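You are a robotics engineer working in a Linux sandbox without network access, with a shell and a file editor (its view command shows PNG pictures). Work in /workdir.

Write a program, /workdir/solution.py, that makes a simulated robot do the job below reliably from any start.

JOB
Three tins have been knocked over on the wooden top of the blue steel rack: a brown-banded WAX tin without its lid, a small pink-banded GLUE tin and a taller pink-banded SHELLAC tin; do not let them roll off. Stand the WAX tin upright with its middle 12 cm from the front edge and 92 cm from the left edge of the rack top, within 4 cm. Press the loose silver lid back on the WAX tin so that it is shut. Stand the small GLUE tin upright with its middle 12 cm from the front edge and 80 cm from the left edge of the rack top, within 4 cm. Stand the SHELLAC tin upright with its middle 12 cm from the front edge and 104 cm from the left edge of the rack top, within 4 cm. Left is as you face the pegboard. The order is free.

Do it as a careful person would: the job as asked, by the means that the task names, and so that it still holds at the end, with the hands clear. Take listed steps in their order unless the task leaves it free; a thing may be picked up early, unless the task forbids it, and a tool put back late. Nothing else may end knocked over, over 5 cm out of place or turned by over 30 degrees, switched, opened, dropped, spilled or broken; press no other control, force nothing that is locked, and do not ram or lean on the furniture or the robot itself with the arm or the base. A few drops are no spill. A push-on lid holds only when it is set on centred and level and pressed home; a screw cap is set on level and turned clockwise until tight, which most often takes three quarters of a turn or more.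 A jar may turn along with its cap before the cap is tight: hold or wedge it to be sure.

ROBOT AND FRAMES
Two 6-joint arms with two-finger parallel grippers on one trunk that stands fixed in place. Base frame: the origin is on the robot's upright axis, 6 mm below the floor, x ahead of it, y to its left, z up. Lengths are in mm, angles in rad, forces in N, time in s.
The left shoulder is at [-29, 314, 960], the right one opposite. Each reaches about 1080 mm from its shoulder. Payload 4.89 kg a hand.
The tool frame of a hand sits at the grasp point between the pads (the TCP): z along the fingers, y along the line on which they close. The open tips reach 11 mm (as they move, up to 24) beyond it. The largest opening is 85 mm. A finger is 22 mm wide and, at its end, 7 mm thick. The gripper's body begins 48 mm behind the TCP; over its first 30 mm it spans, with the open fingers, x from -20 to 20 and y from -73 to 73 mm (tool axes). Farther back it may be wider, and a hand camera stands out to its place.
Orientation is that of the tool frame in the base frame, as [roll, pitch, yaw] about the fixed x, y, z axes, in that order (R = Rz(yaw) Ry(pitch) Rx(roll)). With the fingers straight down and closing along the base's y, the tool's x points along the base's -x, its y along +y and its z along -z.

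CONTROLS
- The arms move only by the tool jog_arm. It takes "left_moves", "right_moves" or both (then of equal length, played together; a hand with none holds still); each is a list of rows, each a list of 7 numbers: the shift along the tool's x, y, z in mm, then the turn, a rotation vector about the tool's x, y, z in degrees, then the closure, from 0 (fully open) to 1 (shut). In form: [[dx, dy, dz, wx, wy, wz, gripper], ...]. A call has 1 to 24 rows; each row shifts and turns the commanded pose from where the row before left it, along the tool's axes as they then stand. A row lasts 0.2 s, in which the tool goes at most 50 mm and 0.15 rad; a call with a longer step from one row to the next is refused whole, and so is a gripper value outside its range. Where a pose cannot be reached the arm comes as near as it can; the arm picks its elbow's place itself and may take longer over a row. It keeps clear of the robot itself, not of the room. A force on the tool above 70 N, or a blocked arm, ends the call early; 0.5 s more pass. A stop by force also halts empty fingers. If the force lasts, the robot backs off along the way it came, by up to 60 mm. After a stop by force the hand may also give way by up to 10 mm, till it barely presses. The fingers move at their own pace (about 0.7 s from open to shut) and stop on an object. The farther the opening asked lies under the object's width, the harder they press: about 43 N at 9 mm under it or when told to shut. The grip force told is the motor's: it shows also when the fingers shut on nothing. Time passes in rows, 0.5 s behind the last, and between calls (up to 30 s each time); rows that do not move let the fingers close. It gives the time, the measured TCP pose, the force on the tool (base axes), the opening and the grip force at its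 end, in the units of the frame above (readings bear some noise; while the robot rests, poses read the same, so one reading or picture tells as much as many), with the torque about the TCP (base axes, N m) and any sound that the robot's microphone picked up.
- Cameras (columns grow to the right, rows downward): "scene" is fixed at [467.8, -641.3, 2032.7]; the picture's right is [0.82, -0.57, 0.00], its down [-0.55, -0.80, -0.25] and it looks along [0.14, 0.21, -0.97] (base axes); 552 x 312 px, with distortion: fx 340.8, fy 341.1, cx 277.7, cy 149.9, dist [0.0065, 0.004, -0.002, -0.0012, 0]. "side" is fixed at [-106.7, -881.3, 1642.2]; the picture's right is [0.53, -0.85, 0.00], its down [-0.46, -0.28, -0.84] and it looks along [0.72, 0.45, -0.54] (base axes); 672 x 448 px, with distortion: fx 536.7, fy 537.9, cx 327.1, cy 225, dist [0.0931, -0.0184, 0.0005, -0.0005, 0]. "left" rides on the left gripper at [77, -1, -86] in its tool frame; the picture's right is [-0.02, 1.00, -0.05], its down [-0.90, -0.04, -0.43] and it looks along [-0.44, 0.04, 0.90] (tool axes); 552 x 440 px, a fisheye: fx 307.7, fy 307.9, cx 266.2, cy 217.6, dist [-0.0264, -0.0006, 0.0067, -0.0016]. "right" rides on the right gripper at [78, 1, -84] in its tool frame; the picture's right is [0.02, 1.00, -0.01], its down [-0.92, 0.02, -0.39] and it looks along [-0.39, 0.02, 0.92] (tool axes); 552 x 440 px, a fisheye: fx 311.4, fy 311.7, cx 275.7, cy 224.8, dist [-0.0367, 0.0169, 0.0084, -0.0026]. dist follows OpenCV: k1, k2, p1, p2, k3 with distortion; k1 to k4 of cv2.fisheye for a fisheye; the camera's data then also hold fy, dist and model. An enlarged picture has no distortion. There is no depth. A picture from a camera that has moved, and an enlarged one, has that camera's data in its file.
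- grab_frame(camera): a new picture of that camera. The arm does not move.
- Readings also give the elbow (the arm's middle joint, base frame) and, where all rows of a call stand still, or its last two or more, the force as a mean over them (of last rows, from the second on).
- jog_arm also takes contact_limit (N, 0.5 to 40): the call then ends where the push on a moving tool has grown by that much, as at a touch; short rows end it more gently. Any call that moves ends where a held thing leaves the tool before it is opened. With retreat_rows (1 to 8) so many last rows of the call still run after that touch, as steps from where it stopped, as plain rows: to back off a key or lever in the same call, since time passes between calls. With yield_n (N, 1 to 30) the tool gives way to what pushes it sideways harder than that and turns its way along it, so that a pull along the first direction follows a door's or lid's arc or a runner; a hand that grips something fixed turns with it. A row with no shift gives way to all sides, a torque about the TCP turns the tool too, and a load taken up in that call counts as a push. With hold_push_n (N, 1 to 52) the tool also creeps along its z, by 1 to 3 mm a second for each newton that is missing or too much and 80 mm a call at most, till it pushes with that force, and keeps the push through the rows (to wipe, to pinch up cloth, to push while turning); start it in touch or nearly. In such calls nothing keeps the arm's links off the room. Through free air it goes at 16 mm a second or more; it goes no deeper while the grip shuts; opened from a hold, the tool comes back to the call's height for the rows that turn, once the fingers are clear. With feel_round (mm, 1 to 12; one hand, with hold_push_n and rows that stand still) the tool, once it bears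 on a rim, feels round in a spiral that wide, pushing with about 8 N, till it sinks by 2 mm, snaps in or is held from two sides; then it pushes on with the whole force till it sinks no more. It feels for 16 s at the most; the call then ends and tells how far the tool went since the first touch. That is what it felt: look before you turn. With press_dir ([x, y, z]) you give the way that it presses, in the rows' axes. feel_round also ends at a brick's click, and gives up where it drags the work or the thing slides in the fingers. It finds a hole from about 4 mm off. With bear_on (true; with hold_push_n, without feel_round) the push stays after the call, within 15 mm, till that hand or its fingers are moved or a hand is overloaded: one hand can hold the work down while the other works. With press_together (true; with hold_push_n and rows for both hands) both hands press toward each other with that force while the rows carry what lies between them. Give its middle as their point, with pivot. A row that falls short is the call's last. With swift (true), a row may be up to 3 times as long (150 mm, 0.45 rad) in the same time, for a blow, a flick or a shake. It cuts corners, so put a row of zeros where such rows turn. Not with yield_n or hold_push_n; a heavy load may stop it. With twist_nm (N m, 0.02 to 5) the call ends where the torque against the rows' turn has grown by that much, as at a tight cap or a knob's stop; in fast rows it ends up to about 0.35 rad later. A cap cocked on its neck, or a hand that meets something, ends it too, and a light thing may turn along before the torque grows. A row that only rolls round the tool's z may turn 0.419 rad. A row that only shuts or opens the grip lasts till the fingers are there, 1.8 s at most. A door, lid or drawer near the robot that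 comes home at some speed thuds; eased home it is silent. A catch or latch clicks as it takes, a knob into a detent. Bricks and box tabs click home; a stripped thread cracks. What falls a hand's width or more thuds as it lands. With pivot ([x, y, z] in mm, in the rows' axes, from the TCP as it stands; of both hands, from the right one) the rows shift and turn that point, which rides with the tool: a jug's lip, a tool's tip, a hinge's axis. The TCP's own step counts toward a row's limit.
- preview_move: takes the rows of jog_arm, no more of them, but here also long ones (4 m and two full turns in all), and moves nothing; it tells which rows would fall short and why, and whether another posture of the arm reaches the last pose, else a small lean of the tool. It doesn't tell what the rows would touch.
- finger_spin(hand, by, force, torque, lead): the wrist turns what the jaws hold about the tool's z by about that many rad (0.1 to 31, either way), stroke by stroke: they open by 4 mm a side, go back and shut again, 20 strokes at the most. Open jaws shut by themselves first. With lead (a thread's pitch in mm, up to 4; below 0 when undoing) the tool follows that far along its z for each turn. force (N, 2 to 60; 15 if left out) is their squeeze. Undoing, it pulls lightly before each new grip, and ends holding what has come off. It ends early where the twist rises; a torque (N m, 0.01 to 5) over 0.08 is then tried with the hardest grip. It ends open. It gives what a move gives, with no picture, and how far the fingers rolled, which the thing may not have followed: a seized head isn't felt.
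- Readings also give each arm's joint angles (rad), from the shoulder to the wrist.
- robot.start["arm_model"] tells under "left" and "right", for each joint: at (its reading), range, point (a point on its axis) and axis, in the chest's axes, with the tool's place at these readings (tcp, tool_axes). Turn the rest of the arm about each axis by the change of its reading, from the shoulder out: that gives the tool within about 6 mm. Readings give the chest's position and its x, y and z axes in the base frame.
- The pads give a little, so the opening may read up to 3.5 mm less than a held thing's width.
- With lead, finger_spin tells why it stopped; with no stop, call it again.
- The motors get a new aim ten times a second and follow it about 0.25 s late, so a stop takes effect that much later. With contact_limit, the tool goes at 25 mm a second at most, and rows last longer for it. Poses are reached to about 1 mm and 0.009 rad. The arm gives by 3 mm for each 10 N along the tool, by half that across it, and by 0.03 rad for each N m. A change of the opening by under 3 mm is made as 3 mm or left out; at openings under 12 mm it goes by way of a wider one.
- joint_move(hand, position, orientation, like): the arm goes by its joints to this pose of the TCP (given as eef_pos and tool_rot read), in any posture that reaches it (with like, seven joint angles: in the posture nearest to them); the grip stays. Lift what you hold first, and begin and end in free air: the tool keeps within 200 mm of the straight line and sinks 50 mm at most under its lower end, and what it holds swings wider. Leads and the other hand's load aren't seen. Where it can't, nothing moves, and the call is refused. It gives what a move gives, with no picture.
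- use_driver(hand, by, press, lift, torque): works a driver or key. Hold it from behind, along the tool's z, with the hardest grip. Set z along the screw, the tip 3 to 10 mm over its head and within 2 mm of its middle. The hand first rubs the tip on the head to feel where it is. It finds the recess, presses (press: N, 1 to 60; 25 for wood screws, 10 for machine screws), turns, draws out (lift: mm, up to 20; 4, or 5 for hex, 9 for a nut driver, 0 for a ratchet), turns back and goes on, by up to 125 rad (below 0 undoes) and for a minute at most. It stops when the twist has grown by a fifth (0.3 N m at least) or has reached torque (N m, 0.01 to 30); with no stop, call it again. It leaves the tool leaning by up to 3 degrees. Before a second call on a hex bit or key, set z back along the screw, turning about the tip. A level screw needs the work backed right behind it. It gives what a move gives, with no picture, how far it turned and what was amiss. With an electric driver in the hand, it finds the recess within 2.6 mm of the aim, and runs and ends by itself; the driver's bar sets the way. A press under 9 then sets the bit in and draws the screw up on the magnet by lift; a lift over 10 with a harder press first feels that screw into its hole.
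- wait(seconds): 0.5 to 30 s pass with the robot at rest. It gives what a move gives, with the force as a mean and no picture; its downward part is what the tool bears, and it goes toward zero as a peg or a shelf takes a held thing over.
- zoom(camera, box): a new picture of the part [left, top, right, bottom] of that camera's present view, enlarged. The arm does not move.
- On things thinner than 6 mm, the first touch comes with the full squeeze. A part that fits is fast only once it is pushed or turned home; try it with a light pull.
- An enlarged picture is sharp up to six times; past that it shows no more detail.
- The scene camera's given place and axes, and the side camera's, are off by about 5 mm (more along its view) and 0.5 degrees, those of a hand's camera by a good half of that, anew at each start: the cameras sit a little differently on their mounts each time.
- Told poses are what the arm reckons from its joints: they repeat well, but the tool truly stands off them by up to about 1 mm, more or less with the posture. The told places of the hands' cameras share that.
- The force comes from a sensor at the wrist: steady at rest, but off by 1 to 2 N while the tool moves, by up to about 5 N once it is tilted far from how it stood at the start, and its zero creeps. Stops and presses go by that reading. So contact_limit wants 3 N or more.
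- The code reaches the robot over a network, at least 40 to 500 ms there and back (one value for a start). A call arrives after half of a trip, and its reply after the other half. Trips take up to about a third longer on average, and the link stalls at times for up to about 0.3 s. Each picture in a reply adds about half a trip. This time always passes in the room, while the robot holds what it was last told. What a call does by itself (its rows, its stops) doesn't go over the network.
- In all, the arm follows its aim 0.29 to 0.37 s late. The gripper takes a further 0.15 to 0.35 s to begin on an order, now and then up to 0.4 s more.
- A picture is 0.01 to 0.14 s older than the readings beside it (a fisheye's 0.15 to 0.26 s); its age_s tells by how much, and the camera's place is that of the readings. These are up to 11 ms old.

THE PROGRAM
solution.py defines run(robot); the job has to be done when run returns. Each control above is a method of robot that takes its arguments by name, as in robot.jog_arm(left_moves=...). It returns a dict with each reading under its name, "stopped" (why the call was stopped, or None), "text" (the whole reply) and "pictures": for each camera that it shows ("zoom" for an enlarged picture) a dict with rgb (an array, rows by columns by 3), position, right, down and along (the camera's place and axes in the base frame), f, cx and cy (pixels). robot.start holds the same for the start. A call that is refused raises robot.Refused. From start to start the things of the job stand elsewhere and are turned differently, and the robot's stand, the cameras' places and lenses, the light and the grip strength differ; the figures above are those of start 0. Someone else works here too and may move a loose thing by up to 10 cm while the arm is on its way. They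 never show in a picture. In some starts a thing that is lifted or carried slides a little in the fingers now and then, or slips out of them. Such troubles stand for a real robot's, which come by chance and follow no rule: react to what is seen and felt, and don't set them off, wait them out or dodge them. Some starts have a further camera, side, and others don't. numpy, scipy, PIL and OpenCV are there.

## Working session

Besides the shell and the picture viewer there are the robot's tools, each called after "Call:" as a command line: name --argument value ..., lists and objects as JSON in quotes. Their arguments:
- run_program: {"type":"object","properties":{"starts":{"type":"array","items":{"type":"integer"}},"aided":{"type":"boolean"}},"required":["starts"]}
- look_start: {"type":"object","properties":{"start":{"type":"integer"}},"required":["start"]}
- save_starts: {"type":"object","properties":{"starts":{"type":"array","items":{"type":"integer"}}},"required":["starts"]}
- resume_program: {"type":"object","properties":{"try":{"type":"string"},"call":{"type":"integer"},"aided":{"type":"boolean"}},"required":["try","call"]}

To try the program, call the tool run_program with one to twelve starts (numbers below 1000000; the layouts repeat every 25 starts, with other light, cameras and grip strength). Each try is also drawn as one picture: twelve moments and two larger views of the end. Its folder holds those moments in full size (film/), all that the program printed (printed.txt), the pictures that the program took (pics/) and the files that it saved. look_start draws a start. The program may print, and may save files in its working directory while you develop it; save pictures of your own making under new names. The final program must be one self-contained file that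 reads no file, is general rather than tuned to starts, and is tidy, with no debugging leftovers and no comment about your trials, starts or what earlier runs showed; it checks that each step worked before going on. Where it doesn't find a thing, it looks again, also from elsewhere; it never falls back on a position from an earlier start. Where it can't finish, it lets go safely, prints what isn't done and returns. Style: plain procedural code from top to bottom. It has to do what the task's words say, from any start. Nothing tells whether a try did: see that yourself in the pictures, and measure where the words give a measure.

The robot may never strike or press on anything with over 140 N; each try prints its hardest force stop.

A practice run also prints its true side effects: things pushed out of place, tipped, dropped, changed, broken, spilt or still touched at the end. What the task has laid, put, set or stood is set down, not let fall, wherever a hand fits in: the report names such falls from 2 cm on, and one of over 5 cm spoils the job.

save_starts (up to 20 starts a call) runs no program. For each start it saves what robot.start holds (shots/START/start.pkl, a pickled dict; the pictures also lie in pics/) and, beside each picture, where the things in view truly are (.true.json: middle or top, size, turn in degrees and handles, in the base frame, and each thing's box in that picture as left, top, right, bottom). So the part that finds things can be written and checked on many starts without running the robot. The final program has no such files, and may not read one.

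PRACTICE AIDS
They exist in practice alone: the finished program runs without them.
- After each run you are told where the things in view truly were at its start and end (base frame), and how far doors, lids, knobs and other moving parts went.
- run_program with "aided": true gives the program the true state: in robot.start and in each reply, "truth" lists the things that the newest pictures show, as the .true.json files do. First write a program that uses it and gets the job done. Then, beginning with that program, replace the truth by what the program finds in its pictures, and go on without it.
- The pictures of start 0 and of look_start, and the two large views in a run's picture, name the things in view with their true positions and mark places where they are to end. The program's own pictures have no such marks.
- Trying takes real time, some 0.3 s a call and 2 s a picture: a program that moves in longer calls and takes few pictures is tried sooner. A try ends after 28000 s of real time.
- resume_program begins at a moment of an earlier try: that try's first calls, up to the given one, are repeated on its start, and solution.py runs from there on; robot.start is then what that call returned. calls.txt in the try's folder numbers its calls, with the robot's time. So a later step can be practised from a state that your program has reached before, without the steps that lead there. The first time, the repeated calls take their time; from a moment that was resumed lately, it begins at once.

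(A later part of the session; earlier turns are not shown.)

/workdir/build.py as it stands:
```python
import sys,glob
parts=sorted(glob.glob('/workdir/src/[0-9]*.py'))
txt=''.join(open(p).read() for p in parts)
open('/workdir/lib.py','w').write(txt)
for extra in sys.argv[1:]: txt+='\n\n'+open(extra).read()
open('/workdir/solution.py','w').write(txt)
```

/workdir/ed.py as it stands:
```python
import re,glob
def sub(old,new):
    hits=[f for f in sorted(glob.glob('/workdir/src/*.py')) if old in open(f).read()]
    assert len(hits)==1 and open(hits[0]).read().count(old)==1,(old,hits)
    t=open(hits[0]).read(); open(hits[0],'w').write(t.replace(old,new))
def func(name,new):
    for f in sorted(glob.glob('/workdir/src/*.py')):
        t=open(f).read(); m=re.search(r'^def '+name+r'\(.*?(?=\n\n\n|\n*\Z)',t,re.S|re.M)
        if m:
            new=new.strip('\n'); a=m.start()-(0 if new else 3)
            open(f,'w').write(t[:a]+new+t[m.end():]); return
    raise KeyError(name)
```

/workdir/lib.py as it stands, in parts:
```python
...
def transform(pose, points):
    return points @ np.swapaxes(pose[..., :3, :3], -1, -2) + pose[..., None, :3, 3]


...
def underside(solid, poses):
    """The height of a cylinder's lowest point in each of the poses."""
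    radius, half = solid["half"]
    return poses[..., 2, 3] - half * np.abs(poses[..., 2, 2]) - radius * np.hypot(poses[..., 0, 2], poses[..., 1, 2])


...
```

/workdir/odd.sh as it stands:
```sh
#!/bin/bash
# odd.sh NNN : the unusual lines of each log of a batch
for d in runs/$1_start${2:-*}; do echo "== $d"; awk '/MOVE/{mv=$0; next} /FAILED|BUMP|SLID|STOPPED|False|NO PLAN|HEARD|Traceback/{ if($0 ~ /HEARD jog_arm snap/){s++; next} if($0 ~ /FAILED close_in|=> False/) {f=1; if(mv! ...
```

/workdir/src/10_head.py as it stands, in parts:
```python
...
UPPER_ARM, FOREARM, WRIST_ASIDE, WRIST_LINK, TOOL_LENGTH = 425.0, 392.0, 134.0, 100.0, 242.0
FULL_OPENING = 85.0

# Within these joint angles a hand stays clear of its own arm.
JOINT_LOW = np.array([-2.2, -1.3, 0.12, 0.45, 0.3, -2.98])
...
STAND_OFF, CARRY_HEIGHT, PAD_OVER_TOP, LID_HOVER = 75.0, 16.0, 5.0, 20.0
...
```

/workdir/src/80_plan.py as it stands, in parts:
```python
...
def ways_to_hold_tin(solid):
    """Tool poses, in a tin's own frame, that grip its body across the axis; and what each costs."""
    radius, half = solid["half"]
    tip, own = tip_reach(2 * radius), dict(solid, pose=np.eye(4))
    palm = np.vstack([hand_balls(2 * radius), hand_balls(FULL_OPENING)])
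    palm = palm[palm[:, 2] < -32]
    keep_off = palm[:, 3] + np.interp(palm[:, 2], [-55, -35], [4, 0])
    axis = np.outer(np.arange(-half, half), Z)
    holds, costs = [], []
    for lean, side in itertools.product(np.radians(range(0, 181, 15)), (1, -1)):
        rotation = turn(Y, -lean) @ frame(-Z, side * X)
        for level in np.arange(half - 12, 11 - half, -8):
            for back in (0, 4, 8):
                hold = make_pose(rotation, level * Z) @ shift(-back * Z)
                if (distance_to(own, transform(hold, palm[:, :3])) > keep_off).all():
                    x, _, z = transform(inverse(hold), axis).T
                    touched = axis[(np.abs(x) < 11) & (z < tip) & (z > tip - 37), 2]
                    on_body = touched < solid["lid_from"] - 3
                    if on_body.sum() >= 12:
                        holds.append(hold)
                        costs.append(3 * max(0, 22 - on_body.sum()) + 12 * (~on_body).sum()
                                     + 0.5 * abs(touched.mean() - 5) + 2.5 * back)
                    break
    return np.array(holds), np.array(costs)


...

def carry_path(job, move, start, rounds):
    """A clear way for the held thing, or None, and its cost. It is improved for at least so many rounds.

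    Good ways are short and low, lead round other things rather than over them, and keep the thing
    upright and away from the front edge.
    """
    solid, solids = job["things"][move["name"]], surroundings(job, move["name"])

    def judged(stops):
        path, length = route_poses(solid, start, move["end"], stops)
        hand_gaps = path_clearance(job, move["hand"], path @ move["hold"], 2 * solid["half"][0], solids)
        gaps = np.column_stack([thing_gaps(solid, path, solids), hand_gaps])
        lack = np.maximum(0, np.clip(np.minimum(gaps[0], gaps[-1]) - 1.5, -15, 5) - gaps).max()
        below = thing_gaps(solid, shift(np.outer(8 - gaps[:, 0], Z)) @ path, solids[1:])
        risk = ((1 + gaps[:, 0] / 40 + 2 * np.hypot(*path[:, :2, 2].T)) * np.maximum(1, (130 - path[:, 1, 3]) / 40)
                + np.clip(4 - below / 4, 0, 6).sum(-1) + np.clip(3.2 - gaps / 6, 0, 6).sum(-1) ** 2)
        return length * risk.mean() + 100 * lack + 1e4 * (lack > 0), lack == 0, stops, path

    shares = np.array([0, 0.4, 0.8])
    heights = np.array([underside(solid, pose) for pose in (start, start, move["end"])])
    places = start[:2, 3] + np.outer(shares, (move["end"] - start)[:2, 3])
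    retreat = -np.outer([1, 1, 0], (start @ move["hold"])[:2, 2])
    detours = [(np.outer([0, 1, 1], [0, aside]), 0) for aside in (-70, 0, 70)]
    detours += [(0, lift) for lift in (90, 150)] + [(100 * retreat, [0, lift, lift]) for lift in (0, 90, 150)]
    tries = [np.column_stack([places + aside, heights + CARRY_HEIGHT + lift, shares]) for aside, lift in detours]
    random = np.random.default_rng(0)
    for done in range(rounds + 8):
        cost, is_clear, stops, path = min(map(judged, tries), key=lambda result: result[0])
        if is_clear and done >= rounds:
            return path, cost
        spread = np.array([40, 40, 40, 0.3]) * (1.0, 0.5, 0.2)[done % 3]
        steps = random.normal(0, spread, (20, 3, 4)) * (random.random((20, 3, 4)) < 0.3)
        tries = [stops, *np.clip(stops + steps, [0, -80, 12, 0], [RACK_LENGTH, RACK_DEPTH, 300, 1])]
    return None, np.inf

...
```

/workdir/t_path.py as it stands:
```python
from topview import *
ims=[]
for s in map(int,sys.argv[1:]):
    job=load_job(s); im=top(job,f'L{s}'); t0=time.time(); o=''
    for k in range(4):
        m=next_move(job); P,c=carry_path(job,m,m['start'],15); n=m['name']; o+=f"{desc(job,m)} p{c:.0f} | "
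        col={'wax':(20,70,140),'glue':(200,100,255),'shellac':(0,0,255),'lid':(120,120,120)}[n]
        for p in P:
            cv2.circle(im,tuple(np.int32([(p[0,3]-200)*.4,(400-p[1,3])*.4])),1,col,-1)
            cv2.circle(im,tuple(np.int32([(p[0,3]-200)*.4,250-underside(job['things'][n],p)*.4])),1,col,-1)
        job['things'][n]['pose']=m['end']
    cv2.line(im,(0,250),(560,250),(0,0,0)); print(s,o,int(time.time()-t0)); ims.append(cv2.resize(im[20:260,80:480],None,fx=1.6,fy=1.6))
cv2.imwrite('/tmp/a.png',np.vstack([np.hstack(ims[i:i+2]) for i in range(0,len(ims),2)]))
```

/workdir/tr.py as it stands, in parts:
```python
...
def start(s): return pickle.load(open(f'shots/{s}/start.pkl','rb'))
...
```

View /tmp/a.png

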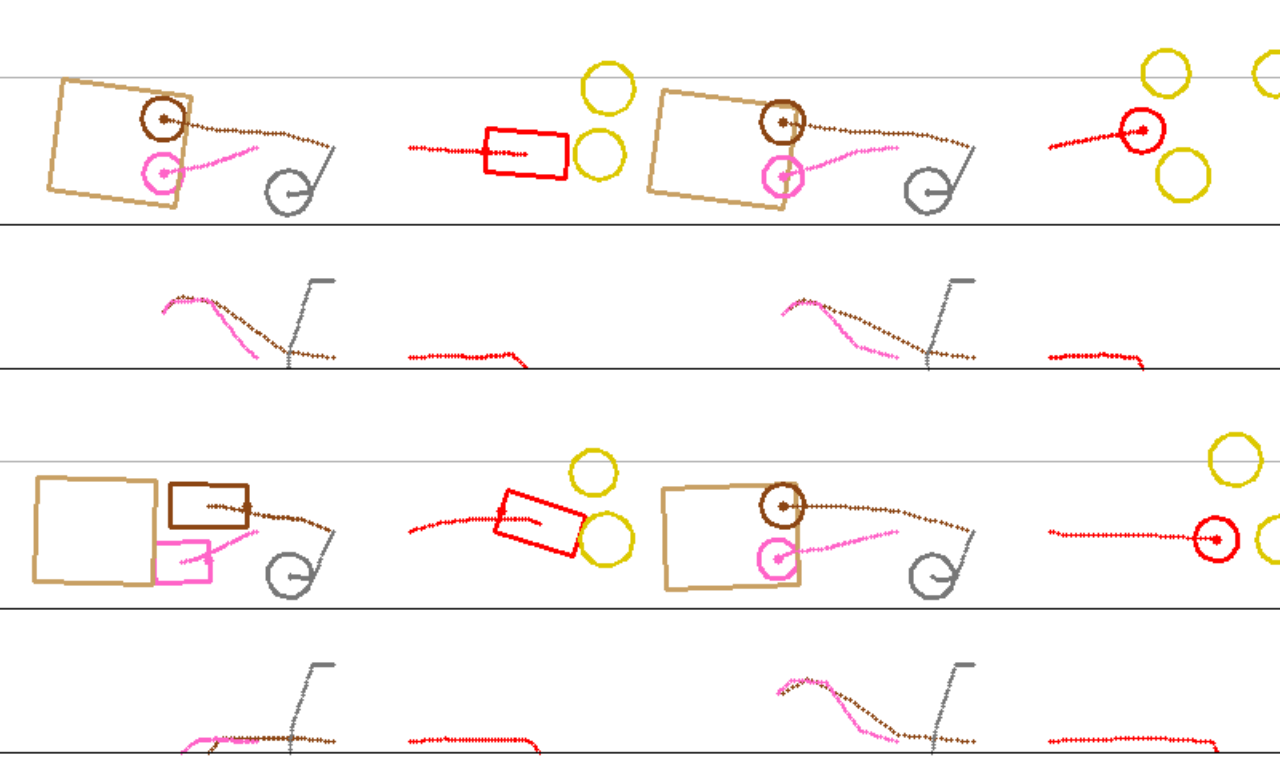

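```bash
cd /workdir && export OMP_NUM_THREADS=1 OPENBLAS_NUM_THREADS=1; python - <<'EOF'
from ed import *
t=open('src/80_plan.py').read()
a=t.index("    shares = np.array([0, 0.4, 0.8])"); b=t.index("    random = np.random.default_rng(0)\n    for done in")
t=t[:a]+"    tries = first_routes(solid, start, move)\n"+t[b:]
t=t.replace("def carry_path(",'''def first_routes(solid, start, move):
    """Stops to try first: straight, to one side, high, or back along the hand."""
    heights = np.array([underside(solid, pose) for pose in (start, start, move["end"])]) + CARRY_HEIGHT
    retreat = -100 * np.outer([1, 1, 0], (start @ move["hold"])[:2, 2])
    detours = [(np.outer([0, 1, 1], [0, aside]), 0) for aside in (-70, 0, 70)]
    detours += [(0, lift) for lift in (90, 150)] + [(retreat, [0, lift, lift]) for lift in (0, 90, 150)]
    way = (move["end"] - start)[:2, 3]
    return [np.column_stack([start[:2, 3] + np.outer(shares, way) + aside, heights + lift, shares])
            for aside, lift in detours for shares in ((0, 0.4, 0.8), (0, 0.22, 0.34))]


def carry_path(''').replace("gaps[:, 0] / 40 +","gaps[:, 0] / 25 +")
open('src/80_plan.py','w').write(t)
sub("""                                     + 0.5 * abs(touched.mean() - 5) + 2.5 * back)""","""                                     + 0.5 * abs(touched.mean() - 5) + 2.5 * back + 15 * seen_end_on)""")
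sub("""                        holds.append(hold)
""","""                        seen_end_on = abs(transform(hold, CAMERA_ABOUT[None])[0, 0]) < radius + 8
                        holds.append(hold)
""")
sub("FULL_OPENING = 85.0\n","FULL_OPENING = 85.0\nCAMERA_ABOUT = np.array([78.0, 0.0, -85.0])\n")
EOF
python build.py dev/rec.py; python t_path.py 0 3
```

```text
0 sR c90 a60 z3 g20 p956 | wR c113 a30 z32 g30 p1831 | gR c101 a45 z9 g35 p1497 | lR c152 a0 z12 g11 p2409 |  31
3 sR c63 a60 z11 g26 p583 | wL c112 a30 z32 g29 p1751 | gR c101 a45 z9 g35 p1636 | lL c176 a15 z15 g11 p2373 |  29
```

Call:
run_program --starts '[202,212,213,216,223,224]' --aided true

```text
start 202: the program ran to its end; ended at 406 s after 183 calls; force stops 0; side effects: none; picture: runs/022_start202/film.png
truly, at the start (base frame, mm): wax tin middle [771.0, 309.0, 842.0], turned -118.0 degrees; steel rack top top [832.0, 233.0, 809.0], turned -45.0 degrees; glue tin middle [627.0, 294.0, 846.0], turned -45.0 degrees; shellac tin middle [995.0, -28.0, 863.0], turned -45.0 degrees; chalk paint tin lid middle [619.0, 596.0, 1136.0], turned -68.0 degrees; chalk paint tin lid middle [708.0, 508.0, 1136.0], turned 24.0 degrees
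truly, at the end (base frame, mm): wax tin middle [843.0, 142.0, 869.0], turned 0.0 degrees; steel rack top top [832.0, 233.0, 809.0], turned -45.0 degrees; glue tin middle [754.0, 222.0, 846.0], turned -130.0 degrees; shellac tin middle [926.0, 54.0, 863.0], turned 7.0 degrees; chalk paint tin lid middle [619.0, 596.0, 1136.0], turned -68.0 degrees; chalk paint tin lid middle [708.0, 508.0, 1136.0], turned 24.0 degrees; chalk paint tin middle [619.0, 596.0, 1073.0], turned -68.0 degrees
truly, parts that move: white pail bail turns from 0 (shut) to 236 (open) degrees: -0 at the start, -0 to -0 on the way, -0 at the end
wL gL wL sL lL surveys 2

start 212: the program ran to its end; ended at 529 s after 214 calls; force stops 0; side effects: none; picture: runs/022_start212/film.png
truly, at the start (base frame, mm): wax tin middle [711.0, -341.0, 955.0], turned -88.0 degrees; steel rack top top [674.0, -564.0, 809.0], turned -96.0 degrees; glue tin middle [619.0, -345.0, 931.0], turned 90.0 degrees; shellac tin middle [643.0, -834.0, 841.0], turned 180.0 degrees; oil tin middle [799.0, -470.0, 1316.0], turned -117.0 degrees; glue tin lid middle [619.0, -345.0, 974.0], turned 90.0 degrees; oil tin lid middle [799.0, -470.0, 1369.0], turned -117.0 degrees; webbing roll middle [771.0, -654.0, 1297.0], turned 54.0 degrees; chalk paint tin lid middle [782.0, -599.0, 1135.0], turned -42.0 degrees; chalk paint tin lid middle [801.0, -494.0, 1135.0], turned -119.0 degrees; chalk paint tin lid middle [812.0, -385.0, 1135.0], turned -49.0 degrees; chalk paint tin middle [782.0, -599.0, 1072.0], turned -42.0 degrees; chalk paint tin middle [801.0, -494.0, 1072.0], turned -119.0 degrees; chalk paint tin middle [812.0, -385.0, 1072.0], turned -49.0 degrees
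truly, at the end (base frame, mm): wax tin middle [612.0, -633.0, 869.0], turned -112.0 degrees; steel rack top top [674.0, -564.0, 809.0], turned -96.0 degrees; glue tin middle [618.0, -510.0, 845.0], turned 59.0 degrees; shellac tin middle [595.0, -752.0, 863.0], turned -61.0 degrees
sR! wR! gR sR lR surveys 4

start 213: the program ran to its end; ended at 414 s after 175 calls; force stops 0; side effects: none; picture: runs/022_start213/film.png
truly, at the start (base frame, mm): wax tin middle [696.0, -377.0, 845.0], turned -2.0 degrees; steel rack top top [712.0, -496.0, 812.0], turned -92.0 degrees; glue tin middle [610.0, -326.0, 841.0], turned -1.0 degrees; shellac tin middle [645.0, -902.0, 845.0], turned -20.0 degrees
truly, at the end (base frame, mm): wax tin middle [663.0, -576.0, 872.0], turned -73.0 degrees; steel rack top top [712.0, -496.0, 812.0], turned -92.0 degrees; glue tin middle [653.0, -449.0, 848.0], turned -17.0 degrees; shellac tin middle [642.0, -692.0, 865.0], turned -57.0 degrees
wR! gR sR lR surveys 3

start 216: the program ran to its end; ended at 331 s after 152 calls; force stops 0; side effects: none; picture: runs/022_start216/film.png
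truly, at the start (base frame, mm): wax tin middle [690.0, -281.0, 885.0], turned -92.0 degrees; steel rack top top [698.0, -471.0, 824.0], turned -92.0 degrees; glue tin middle [606.0, -277.0, 861.0], turned -92.0 degrees; shellac tin middle [605.0, -988.0, 878.0], turned -92.0 degrees
truly, at the end (base frame, mm): wax tin middle [634.0, -542.0, 885.0], turned -127.0 degrees; steel rack top top [698.0, -471.0, 824.0], turned -92.0 degrees; glue tin middle [637.0, -421.0, 861.0], turned -168.0 degrees; shellac tin middle [629.0, -662.0, 878.0], turned -27.0 degrees
truly, parts that move: white pail bail turns from 0 (shut) to 236 (open) degrees: -0 at the start, -0 to -0 on the way, -0 at the end
wR sR gR lR surveys 2

start 223: the program ran to its end; ended at 376 s after 149 calls; force stops 0; side effects: none; picture: runs/022_start223/film.png
truly, at the start (base frame, mm): wax tin middle [695.0, 284.0, 965.0], turned -39.0 degrees; steel rack top top [859.0, 105.0, 812.0], turned -49.0 degrees; glue tin middle [654.0, 221.0, 942.0], turned -149.0 degrees; shellac tin middle [1103.0, -278.0, 866.0], turned -49.0 degrees
truly, at the end (base frame, mm): wax tin middle [864.0, 9.0, 872.0], turned -63.0 degrees; steel rack top top [859.0, 105.0, 812.0], turned -49.0 degrees; glue tin middle [783.0, 97.0, 849.0], turned -159.0 degrees; shellac tin middle [944.0, -80.0, 866.0], turned -52.0 degrees; chalk paint tin lid middle [682.0, 495.0, 1139.0], turned 24.0 degrees; narrow paint brush middle [567.0, 681.0, 1303.0], turned -49.0 degrees; chalk paint tin lid middle [742.0, 406.0, 1139.0], turned 24.0 degrees; chalk paint tin middle [682.0, 495.0, 1076.0], turned 24.0 degrees; medium paint brush middle [514.0, 740.0, 1301.0], turned -49.0 degrees
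sR gR wR lR surveys 2

start 224: the program ran to its end; ended at 320 s after 149 calls; force stops 0; side effects: none; picture: runs/022_start224/film.png
truly, at the start (base frame, mm): wax tin middle [703.0, -193.0, 965.0], turned -94.0 degrees; steel rack top top [740.0, -411.0, 821.0], turned -86.0 degrees; glue tin middle [618.0, -200.0, 941.0], turned 155.0 degrees; shellac tin middle [728.0, -756.0, 874.0], turned -86.0 degrees; glue tin lid middle [618.0, -200.0, 984.0], turned 155.0 degrees; chalk paint tin lid middle [822.0, 2.0, 1147.0], turned -33.0 degrees
truly, at the end (base frame, mm): wax tin middle [686.0, -490.0, 881.0], turned -123.0 degrees; steel rack top top [740.0, -411.0, 821.0], turned -86.0 degrees; glue tin middle [676.0, -371.0, 857.0], turned 138.0 degrees; shellac tin middle [696.0, -608.0, 874.0], turned -80.0 degrees
wR gR sR lR surveys 2
```

```bash
cd /workdir && ./odd.sh 022 | sed 's/ c c c.*//'
```

```text
== runs/022_start202
[25s #15] MOVE wax left cost 381 lean 105 z-8 85.0 [752 192 32]L16 -> [920 125 33]L-30
[87s #33] BUMP 4 stopped in row 9 ( 14 [0.0, -0.6, -4.6] [-0.4, -1.1, 1.2] 67.2
[90s #34] in hand wax True 0.98 x941 [20.9 -0.6 0.9] 0.0° err [ 1.7 -0.6 -1.3] tilt 90.1/90 [775 167 34]L11 SLID
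[103s #36] in hand wax True 0.97 x1 [ 2.2 0.3 -0. ] 7.9° err [ 2.5 0.3 -1.3] tilt 97.8/98 [781 164 43]L13 SLID
[127s #50] MOVE glue left cost 120 lean 45 z9 85.0 [658 79 44] -> [800 120 42]
[170s #67] in hand glue True 0.96 x876 [ 5.6 -0. -16. ] 2.1° err [-0.8 1.2 -1.4] tilt 2.8/0 [715 95 45] SLID
snaps 1 [388s #182] SURVEY wax[920 123 71]0.91 shel[1041 118 64]0.85 glue[800 117 43]0.85
== runs/022_start212
[26s #15] MOVE shellac right cost 109 lean 60 z11 85.0 [1111 175 34]L-176 -> [1040 120 62]
[78s #31] STOPPED stopped in row 12 (right hand): the held thing left the tool; the commanded pose is now the measured one 0.0
[78s #31] BUMP 4 stopped in row 12 12 [0.5, -1.1, -3.9] [-0.4, -5.4, 15.7] 0.0
[82s #31] FAILED carry
[83s #33] STOPPED stopped in row 1 (right hand): the held thing left the tool; the commanded pose is now the measured one 0.0
[114s #48] SURVEY shel[1083 171 33]L-1740.92 wax[620 195 146]0.93 glue[633 103 128]0.91 lid[855 49 8]0.98
[114s #48] MOVE wax right cost 174 lean 30 z32 85.0 [620 195 146] -> [920 120 60]
[170s #64] in hand wax False 0.64 x811 [0. 0. 0.] 0.0° err [ 1.3 0.9 -0.7] tilt 0.4/0 [637 183 161] 
[170s #65] BUMP 4 stopped in row 3 ( 22 [0.9, -2.1, -3.5] [0.7, -2.7, 1.7] 66.8
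[180s #66] in hand wax False 0.61 x811 [0. 0. 0.] 0.0° err [ 1.2 -0.6 15.5] tilt 0.3/0 [639 182 163] 
[180s #66] FAILED carry
[192s #68] in hand wax False 0.66 x811 [0. 0. 0.] 0.0° err [ 1.1 0.2 15.3] tilt 0.1/0 [662 178 164] 
[206s #70] in hand wax True 0.76 x811 [ 1.5 0.5 -16. ] 0.5° err [ 0.4 1.2 -0.5] tilt 0.4/0 [739 156 102] SLID
[218s #73] BUMP 4 stopped in row 12 13 [1.2, -2.3, -3.4] [0.7, -4.3, 0.5] 67.2
[228s #74] in hand wax True 1.00 x681 [ -0.1 -1.5 -27.7] 0.2° err [ 1.7 0.9 -1.2] tilt 0.7/1 [797 153 61] SLID
[284s #102] SURVEY shel[1083 170 36]L-1740.93 glue[634 103 129]0.89 wax[922 123 63]0.90 lid[856 48 10]0.94
snaps 1 [512s #213] SURVEY wax[922 124 72]0.90 shel[1042 119 65]0.85 glue[799 118 44]0.88
== runs/022_start213
[26s #15] MOVE wax right cost 103 lean 30 z32 85.0 [728 156 34]L0 -> [920 120 60]
[83s #32] BUMP 4 stopped in row 6 ( 16 [-2.2, -1.1, -3.7] [-2.4, -1.0, 0.7] 65.9
[86s #33] in hand wax True 0.99 x811 [24.1 -0.6 2.9] 7.5° err [ 1.8 -0.3 0.3] tilt 91.0/90 [757 161 35]L2 SLID
[97s #35] in hand wax True 0.90 x538 [5. 0.4 1.1] 8.8° err [ 0.7 -0.7 0.1] tilt 82.3/81 [768 161 44]L1 SLID
[108s #37] in hand wax True 0.86 x369 [4.5 0.3 1.8] 9.4° err [ 0.5 -0.1 -0. ] tilt 72.8/72 [780 158 52]L0 SLID
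[115s #39] in hand wax True 0.84 x499 [ 6.4 -0.1 -0.3] 8.3° err [-0.9 0.1 -3.7] tilt 64.4/63 [789 152 55]L-1 SLID
[131s #46] BUMP 4 stopped in row 10 10 [-0.9, -0.7, -5.0] [-0.9, 3.1, 6.2] 38.5
[134s #46] FAILED carry
[166s #63] SURVEY shel[1246 131 35]L1630.88 wax[928 134 63]0.89 glue[686 69 29]L30.89 lid[854 48 9]0.95
[242s #91] MOVE shellac right cost 117 lean 75 z3 85.0 [1246 131 35]L163 -> [1040 120 62]
[282s #112] BUMP 4 stopped in row 11 16 [-2.3, -1.4, -3.0] [-2.0, -0.6, 0.1] 64.4
[285s #113] in hand shellac True 1.00 x1123 [ -5.2 -0.1 -18. ] 3.9° err [-1.5 0.3 0.1] tilt 1.5/0 [1079 123 65] SLID
snaps 1 [397s #174] SURVEY shel[1044 117 66]0.88 wax[928 132 74]0.86 glue[801 116 46]0.83
== runs/022_start216
[162s #70] MOVE glue right cost 94 lean 45 z9 85.0 [657 78 45] -> [800 120 42]
[197s #89] BUMP 4 stopped in row 11 16 [-0.9, -1.6, -3.4] [-1.3, -1.3, 0.9] 60.5
[200s #90] in hand glue True 0.92 x876 [ 2.2 0.1 -16.5] 0.6° err [-1.4 1.5 -1. ] tilt 1.7/0 [739 101 45] SLID
snaps 1 [312s #151] SURVEY shel[1040 118 65]0.86 wax[920 117 74]0.86 glue[800 116 47]0.85
== runs/022_start223
snaps 1 [357s #148] SURVEY shel[1040 120 66]0.86 wax[921 119 73]0.90 glue[801 116 46]0.86
== runs/022_start224
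[23s #15] MOVE wax right cost 108 lean 30 z32 85.0 [624 156 145] -> [920 120 60]
[78s #31] in hand wax False 0.67 x811 [0. 0. 0.] 0.0° err [ 0. 1. -1.4] tilt 0.1/0 [645 158 156] 
[165s #71] MOVE shellac right cost 121 lean 45 z32 85.0 [1188 145 64] -> [1040 120 62]
[194s #87] in hand shellac True 1.00 x967 [ -4.8 0.1 -10. ] 2.7° err [ 0.3 -1.2 -0.8] tilt 2.6/0 [1182 142 62] SLID
snaps 1 [302s #148] SURVEY shel[1038 122 63]0.92 wax[920 119 70]0.89 glue[800 118 43]0.88
```

```bash
cd /workdir && wc -l src/*.py && cat src/10_head.py src/20_geom.py src/30_coll.py
```

```text
   61 src/10_head.py
  129 src/20_geom.py
  105 src/30_coll.py
  116 src/40_move.py
  130 src/50_cam.py
  178 src/60_fit.py
  288 src/70_find.py
   99 src/75_look.py
  283 src/80_plan.py
  308 src/90_act.py
 1697 total
"""Stand three tins on their places on the rack top and press the lid onto the WAX tin.

Lengths are in mm. Poses are 4 x 4 matrices. Unless a name says otherwise they are given in the
rack frame: origin at the top's front left corner, x along the front edge, y toward the
pegboard, z up. The dict `job` carries the robot, its latest readings and all that was seen.
"""
import itertools

import cv2
import numpy as np
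from scipy import ndimage
from scipy.optimize import least_squares
from scipy.spatial.transform import Rotation

HANDS = ("left", "right")
X, Y, Z = np.eye(3)

# The arms: foot of the right one in the base frame (the left is its mirror image) and links.
ARM_FOOT = np.array([60.0, -420.0, 960.0])
UPPER_ARM, FOREARM, WRIST_ASIDE, WRIST_LINK, TOOL_LENGTH = 425.0, 392.0, 134.0, 100.0, 242.0
FULL_OPENING = 85.0
CAMERA_ABOUT = np.array([78.0, 0.0, -85.0])

# Within these joint angles a hand stays clear of its own arm.
JOINT_LOW = np.array([-2.2, -1.3, 0.12, 0.45, 0.3, -2.98])
JOINT_HIGH = np.array([2.2, 1.9, 2.7, 4.1, 2.52, 2.98])

# Where the hand waits before a grip, how high things are carried, how low the pads go beside the lid.
STAND_OFF, CARRY_HEIGHT, PAD_OVER_TOP, LID_HOVER = 75.0, 16.0, 5.0, 20.0

# How far one stroke of a fingertip rolls a lying tin, and how high over the tin it sets out.
ROLL_STEP, ROLL_HOVER = 24.0, 10.0

# The furniture: the rack top, and the shelves that overhang its back.
RACK_LENGTH, RACK_DEPTH = 1690.0, 360.0
SHELF_FRONT, SHELF_UNDERSIDE = 230.0, 185.0
RACK_HEIGHT_ABOUT = 815.0

# The tins: radius, height of the body, height of the lid and colour of the band.
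TINS = {"wax": (33.5, 120.5, 19.0, "brown"), "glue": (30.7, 73.0, 12.0, "pink"), "shellac": (33.7, 108.0, 17.5, "pink")}
LID_RADIUS, LID_HEIGHT = 34.1, 19.0
CARTON_HALVES = ((90.0, 72.0, 40.0), (110.0, 88.0, 51.0))
GOALS = {"glue": (800.0, 120.0), "wax": (920.0, 120.0), "shellac": (1040.0, 120.0)}

# From where to where a hand camera looks to see the whole top.
SURVEY = (((150, -150, 420), (150, 100, 0)), ((480, -110, 420), (600, 130, 30)),
          ((700, 40, 470), (720, 120, 30)), ((880, -130, 400), (820, 130, 30)),
          ((1080, 30, 450), (1150, 120, 0)), ((1300, -110, 400), (1280, 130, 0)))

# The share of a thing's outline that has to lie on edges in the pictures; the same for a held thing.
GOOD_MATCH, CLEAR_MATCH = 0.53, 0.7

# Mean and spread of lightness, red over green and green over blue, as logs relative to the wood.
MATERIALS = {"wood": ((0.05, 0.0, 0.0), (0.4, 0.037, 0.052)),
             "metal": ((-0.2, -0.09, -0.2), (0.25, 0.05, 0.065)),
             "paper": ((0.25, -0.09, -0.19), (0.25, 0.05, 0.06)),
             "pink": ((0.0, 0.26, -0.29), (0.35, 0.11, 0.09)),
             "brown": ((-0.75, 0.14, -0.04), (0.26, 0.065, 0.11)),
             "carton": ((-0.1, 0.09, 0.13), (0.35, 0.05, 0.06)),
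             "yellow": ((-0.3, 0.1, 0.8), (0.4, 0.1, 0.18)),
             "blue": ((0.0, -0.23, -0.38), (0.35, 0.06, 0.08))}


# ---------------------------------------------------------------- geometry

def unit(v):
    return v / (np.linalg.norm(v, axis=-1, keepdims=True) + 1e-12)


def dot(a, b):
    return (a * b).sum(-1)


def turn(axis, angle):
    """Rotation matrices about an axis, one for each angle."""
    vectors = np.asarray(angle, float)[..., None] * axis
    return Rotation.from_rotvec(vectors.reshape(-1, 3)).as_matrix().reshape(vectors.shape + (3,))


def make_pose(rotation, position):
    rotation, position = np.asarray(rotation, float), np.asarray(position, float)
    pose = np.zeros(np.broadcast_shapes(rotation.shape[:-2], position.shape[:-1]) + (4, 4))
    pose[..., :3, :3], pose[..., :3, 3], pose[..., 3, 3] = rotation, position, 1
    return pose


def shift(offset):
    return make_pose(np.eye(3), offset)


def inverse(pose):
    back = np.swapaxes(pose[..., :3, :3], -1, -2)
    return make_pose(back, -(back @ pose[..., :3, 3:])[..., 0])


def transform(pose, points):
    return points @ np.swapaxes(pose[..., :3, :3], -1, -2) + pose[..., None, :3, 3]


def frame(z_axis, x_hint):
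    """The rotation with this z axis whose x axis is nearest to the hint."""
    z_axis = unit(z_axis)
    y_axis = unit(np.cross(z_axis, x_hint))
    return np.stack([np.cross(y_axis, z_axis), y_axis, z_axis + 0 * y_axis], -1)


def pose_step(start, end):
    """Shift and rotation vector from one pose to another, in the axes of the first."""
    step = inverse(start) @ end
    return step[:3, 3], Rotation.from_matrix(step[:3, :3]).as_rotvec()


def straight(start, end, stride, swing=0.12):
    """Poses after `start` on the straight way to `end`, at most stride mm and swing rad apart."""
    offset, spin = pose_step(start, end)
    count = int(max(np.linalg.norm(offset) / stride, np.linalg.norm(spin) / swing)) + 1
    share = np.arange(1, count + 1) / count
    return start @ make_pose(turn(spin, share), share[:, None] * offset)


def grid(*axes):
    return np.stack(np.meshgrid(*axes, indexing="ij"), -1).reshape(-1, len(axes)).astype(float)


def climb(score, start, spread, rounds=8, count=120):
    """Improve parameters by sampling ever more closely round the best ones."""
    random = np.random.default_rng(0)
    best, spread = np.array(start, float), np.array(spread, float)
    for _ in range(rounds):
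        tries = best + spread * random.normal(size=(count, len(best)))
        elite = tries[np.argsort(-score(tries))[:count // 10]]
        best, spread = elite.mean(0), 0.4 * spread + 0.6 * elite.std(0)
    return best, score(best[None])[0]


# ---------------------------------------------------------------- arm kinematics

def mirror(hand):
    return np.diag([1.0, -1.0 if hand == "left" else 1.0, 1.0, 1.0])


def arm_plane(yaw):
    """Directions along and across the upright plane in which an arm bends."""
    zero = np.zeros_like(yaw)
    return (np.stack([np.cos(yaw), np.sin(yaw), zero], -1),
            np.stack([-np.sin(yaw), np.cos(yaw), zero], -1))


def solve_joints(job, hand, poses):
    """Joint angles for tool poses, and whether they are well within the joints' ranges."""
    tool = mirror(hand) @ job["rack"] @ poses @ mirror(hand)
    tool_x, tool_z = tool[..., :3, 0], tool[..., :3, 2]
    wrist = tool[..., :3, 3] - TOOL_LENGTH * tool_z - ARM_FOOT
    radius = np.maximum(np.hypot(wrist[..., 0], wrist[..., 1]), WRIST_ASIDE)
    yaw = np.arctan2(wrist[..., 1], wrist[..., 0]) - np.arcsin(WRIST_ASIDE / radius)
    along, across = arm_plane(yaw)
    link = unit(np.cross(tool_z, across))
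    fore_end = wrist - WRIST_LINK * link
    out, up = dot(fore_end, along), fore_end[..., 2]
    cosine = (out ** 2 + up ** 2 - UPPER_ARM ** 2 - FOREARM ** 2) / (2 * UPPER_ARM * FOREARM)
    elbow = np.arccos(np.clip(cosine, -1, 1))
    shoulder = np.arctan2(out, up) - np.arctan2(FOREARM * np.sin(elbow),
                                                UPPER_ARM + FOREARM * np.cos(elbow))
    pitch = shoulder + elbow + np.arctan2(link[..., 2], dot(link, along))
    pitch = (pitch + 1.5) % (2 * np.pi) - 1.5
    bend = np.arccos(np.clip(dot(tool_z, across), -1, 1))
    roll = np.arctan2(dot(tool_x, np.cross(link, tool_z)), -dot(tool_x, link))
    joints = np.stack([yaw, shoulder, elbow, pitch, bend, roll], -1)
    return joints, ((joints > JOINT_LOW) & (joints < JOINT_HIGH)).all(-1) & (radius > 190)


def arm_links(job, hand, joints):
    """Tool poses for joint angles, and the links as (one end, other end, radius, ball count)."""
    yaw, shoulder, elbow, pitch, bend, roll = (joints[..., i, None] for i in range(6))
    along, across = arm_plane(yaw[..., 0])
    knee = ARM_FOOT + UPPER_ARM * (np.sin(shoulder) * along + np.cos(shoulder) * Z)
    fore_end = knee + FOREARM * (np.sin(shoulder + elbow) * along + np.cos(shoulder + elbow) * Z)
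    link = np.cos(shoulder + elbow - pitch) * along - np.sin(shoulder + elbow - pitch) * Z
    corner = fore_end + WRIST_ASIDE * across
    tool_z = np.cos(bend) * across + np.sin(bend) * np.cross(across, link)
    tool_x = np.sin(roll) * np.cross(link, tool_z) - np.cos(roll) * link
    tool = make_pose(frame(tool_z, tool_x), corner + WRIST_LINK * link + TOOL_LENGTH * tool_z)
    links = [(ARM_FOOT + 138 * across, knee + 138 * across, 66, 6),
             (knee + 7 * across, fore_end + 7 * across, 52, 9),
             (fore_end - 20 * across, corner, 48, 4),
             (corner - 25 * link, corner + 60 * link, 48, 3)]
    to_rack = inverse(job["rack"]) @ mirror(hand)
    centres = np.concatenate([np.linspace(a, b, n, axis=-2) for a, b, _, n in links], -2)
    radii = np.concatenate([np.full(n, float(r)) for _, _, r, n in links])
    return to_rack @ tool @ mirror(hand), transform(to_rack, centres), radii


# ---------------------------------------------------------------- clearance

def cylinder(pose, radius, height, margin=0.0):
    """A cylinder. Its rings are the edges round it: shares of half height and radius, step in tone."""
    return {"pose": pose, "half": np.array([radius, height / 2]), "margin": margin,
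            "rings": [(level, 1, np.zeros(3)) for level in (-1, 1)], "outline": cylinder_outline}


def box(pose, low, high, margin=0.0):
    low, high = np.array(low, float), np.array(high, float)
    return {"pose": pose @ shift((low + high) / 2), "half": (high - low) / 2, "margin": margin,
            "outline": box_outline}


def distance_to(solid, points):
    """Signed distance of points from a cylinder or a box."""
    back = solid["pose"][:3, :3].T
    spans = np.abs(back @ points.reshape(-1, 3).T - back @ solid["pose"][:3, 3:])
    if len(solid["half"]) == 2:
        spans = np.array([np.sqrt(spans[0] ** 2 + spans[1] ** 2), spans[2]])
    over = spans - solid["half"][:, None]
    return (np.sqrt((np.maximum(over, 0) ** 2).sum(0)) + np.minimum(over.max(0), 0)).reshape(points.shape[:-1])


def tip_reach(opening):
    return np.interp(opening, [0, 42, 68, FULL_OPENING], [24, 22, 17, 11])


def hand_balls(opening):
    """The hand as balls in the tool frame, in rows of x, y, z and radius."""
    gap, tip = opening / 2, tip_reach(opening)
    finger = [(7.5, gap + 3.5, tip - 3.5, 3.5), (2.5, gap + 3.5, tip - 3.5, 3.5),
              (4.5, gap + 7, tip - 12, 7), (4.5, gap + 7, tip - 22, 7), (4.5, gap + 7, tip - 33, 7),
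              (10, gap + 10, tip - 47, 10), (6, gap + 23, tip - 52, 9),
              (6, gap / 2 + 41, tip / 2 - 67, 9), (6, 59, -83, 9),
              (8, 14, -61, 13), (20, 20, -108, 11)]
    finger += [(x, 12.7 + share * (gap - 5), share * (tip + 32) - 76.6, 5)
               for x, share in ((5, 0.8), (14, 0.8), (14, 0.6))]
    balls = [(sx * x, sy * y, z, r) for x, y, z, r in finger for sx in (-1, 1) for sy in (-1, 1)]
    body = [(0, 22, -83, 21), (-41, 6, -95, 17), (-41, 6, -110, 17), (80, 6, -99, 25)]
    balls += [(x, sy * y, z, r) for x, y, z, r in body for sy in (-1, 1)]
    balls += [(0, 0, -68, 20), (52, 0, -116, 12), (0, 0, -258, 48)]
    balls += [(0, 0, z, 40) for z in (-130, -155, -180, -205, -230)]
    return np.array(balls, float)


def shelves():
    return box(np.eye(4), [-200, SHELF_FRONT, SHELF_UNDERSIDE], [RACK_LENGTH + 200, 900, 1500], 8)


def furniture():
    """The rack top first; then what lies below it, the pegboard and the shelves."""
    rack, end = np.eye(4), RACK_LENGTH
    return [box(rack, [0, -3, -900], [end, RACK_DEPTH, 0]),
            box(rack, [-600, -900, -900], [end + 600, 0, -90]),
            box(rack, [-600, RACK_DEPTH, -900], [end + 600, 900, 1500], 10),
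            shelves(),
            box(rack, [-200, SHELF_FRONT, 450], [end + 200, 900, 1500], 30)]


def clearance(job, hand, poses, opening, solids):
    """For each tool pose, the least distance of hand and arm from the solids and the robot.

    Poses that are out of reach count as -100. The joint angles come second.
    """
    joints, reachable = solve_joints(job, hand, poses)
    gaps = np.full(reachable.shape, -100.0)
    if not reachable.any():
        return gaps, joints
    _, arm, arm_radii = arm_links(job, hand, joints[reachable])
    balls = hand_balls(opening)
    centres = np.concatenate([transform(poses[reachable], balls[:, :3]), arm], -2)
    radii = np.concatenate([balls[:, 3], arm_radii + 8])
    gap = np.full(len(centres), 100.0)
    for solid in solids:
        gap = np.minimum(gap, (distance_to(solid, centres) - radii).min(-1) - solid["margin"])
    coarse = (radii > 24) | (np.arange(len(radii)) < 2)
    centres, radii = centres[:, coarse], np.maximum(radii[coarse], 25)
    base = inverse(job["rack"])
    for solid in (box(base, [-110, -540, 0], [170, 540, 800]), box(base, [-85, -30, 0], [-20, 30, 1900])):
        gap = np.minimum(gap, (distance_to(solid, centres) - radii).min(-1) - 15)
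    other = other_hand(hand)
    other_tool, other_arm, _ = arm_links(job, other, joints_now(job, other))
    other_hand_line = transform(other_tool, np.outer([-20, -90, -170, -250], Z))
    for point in np.concatenate([other_arm[::2], other_hand_line]):
        gap = np.minimum(gap, (np.linalg.norm(centres - point, axis=-1) - radii).min(-1) - 95)
    gaps[reachable] = gap
    return gaps, joints


def path_clearance(job, hand, poses, opening, solids):
    """The clearances along a path; they count as -100 where the arm would have to flip."""
    gaps, joints = clearance(job, hand, poses, opening, solids)
    gaps[1:][np.abs(np.diff(joints, axis=0)).max(-1) > 0.6] = -100
    return gaps


def others_than(job, name):
    return [solid for key, solid in job["things"].items() if key != name]


def surroundings(job, without=None):
    return furniture() + others_than(job, without)
```

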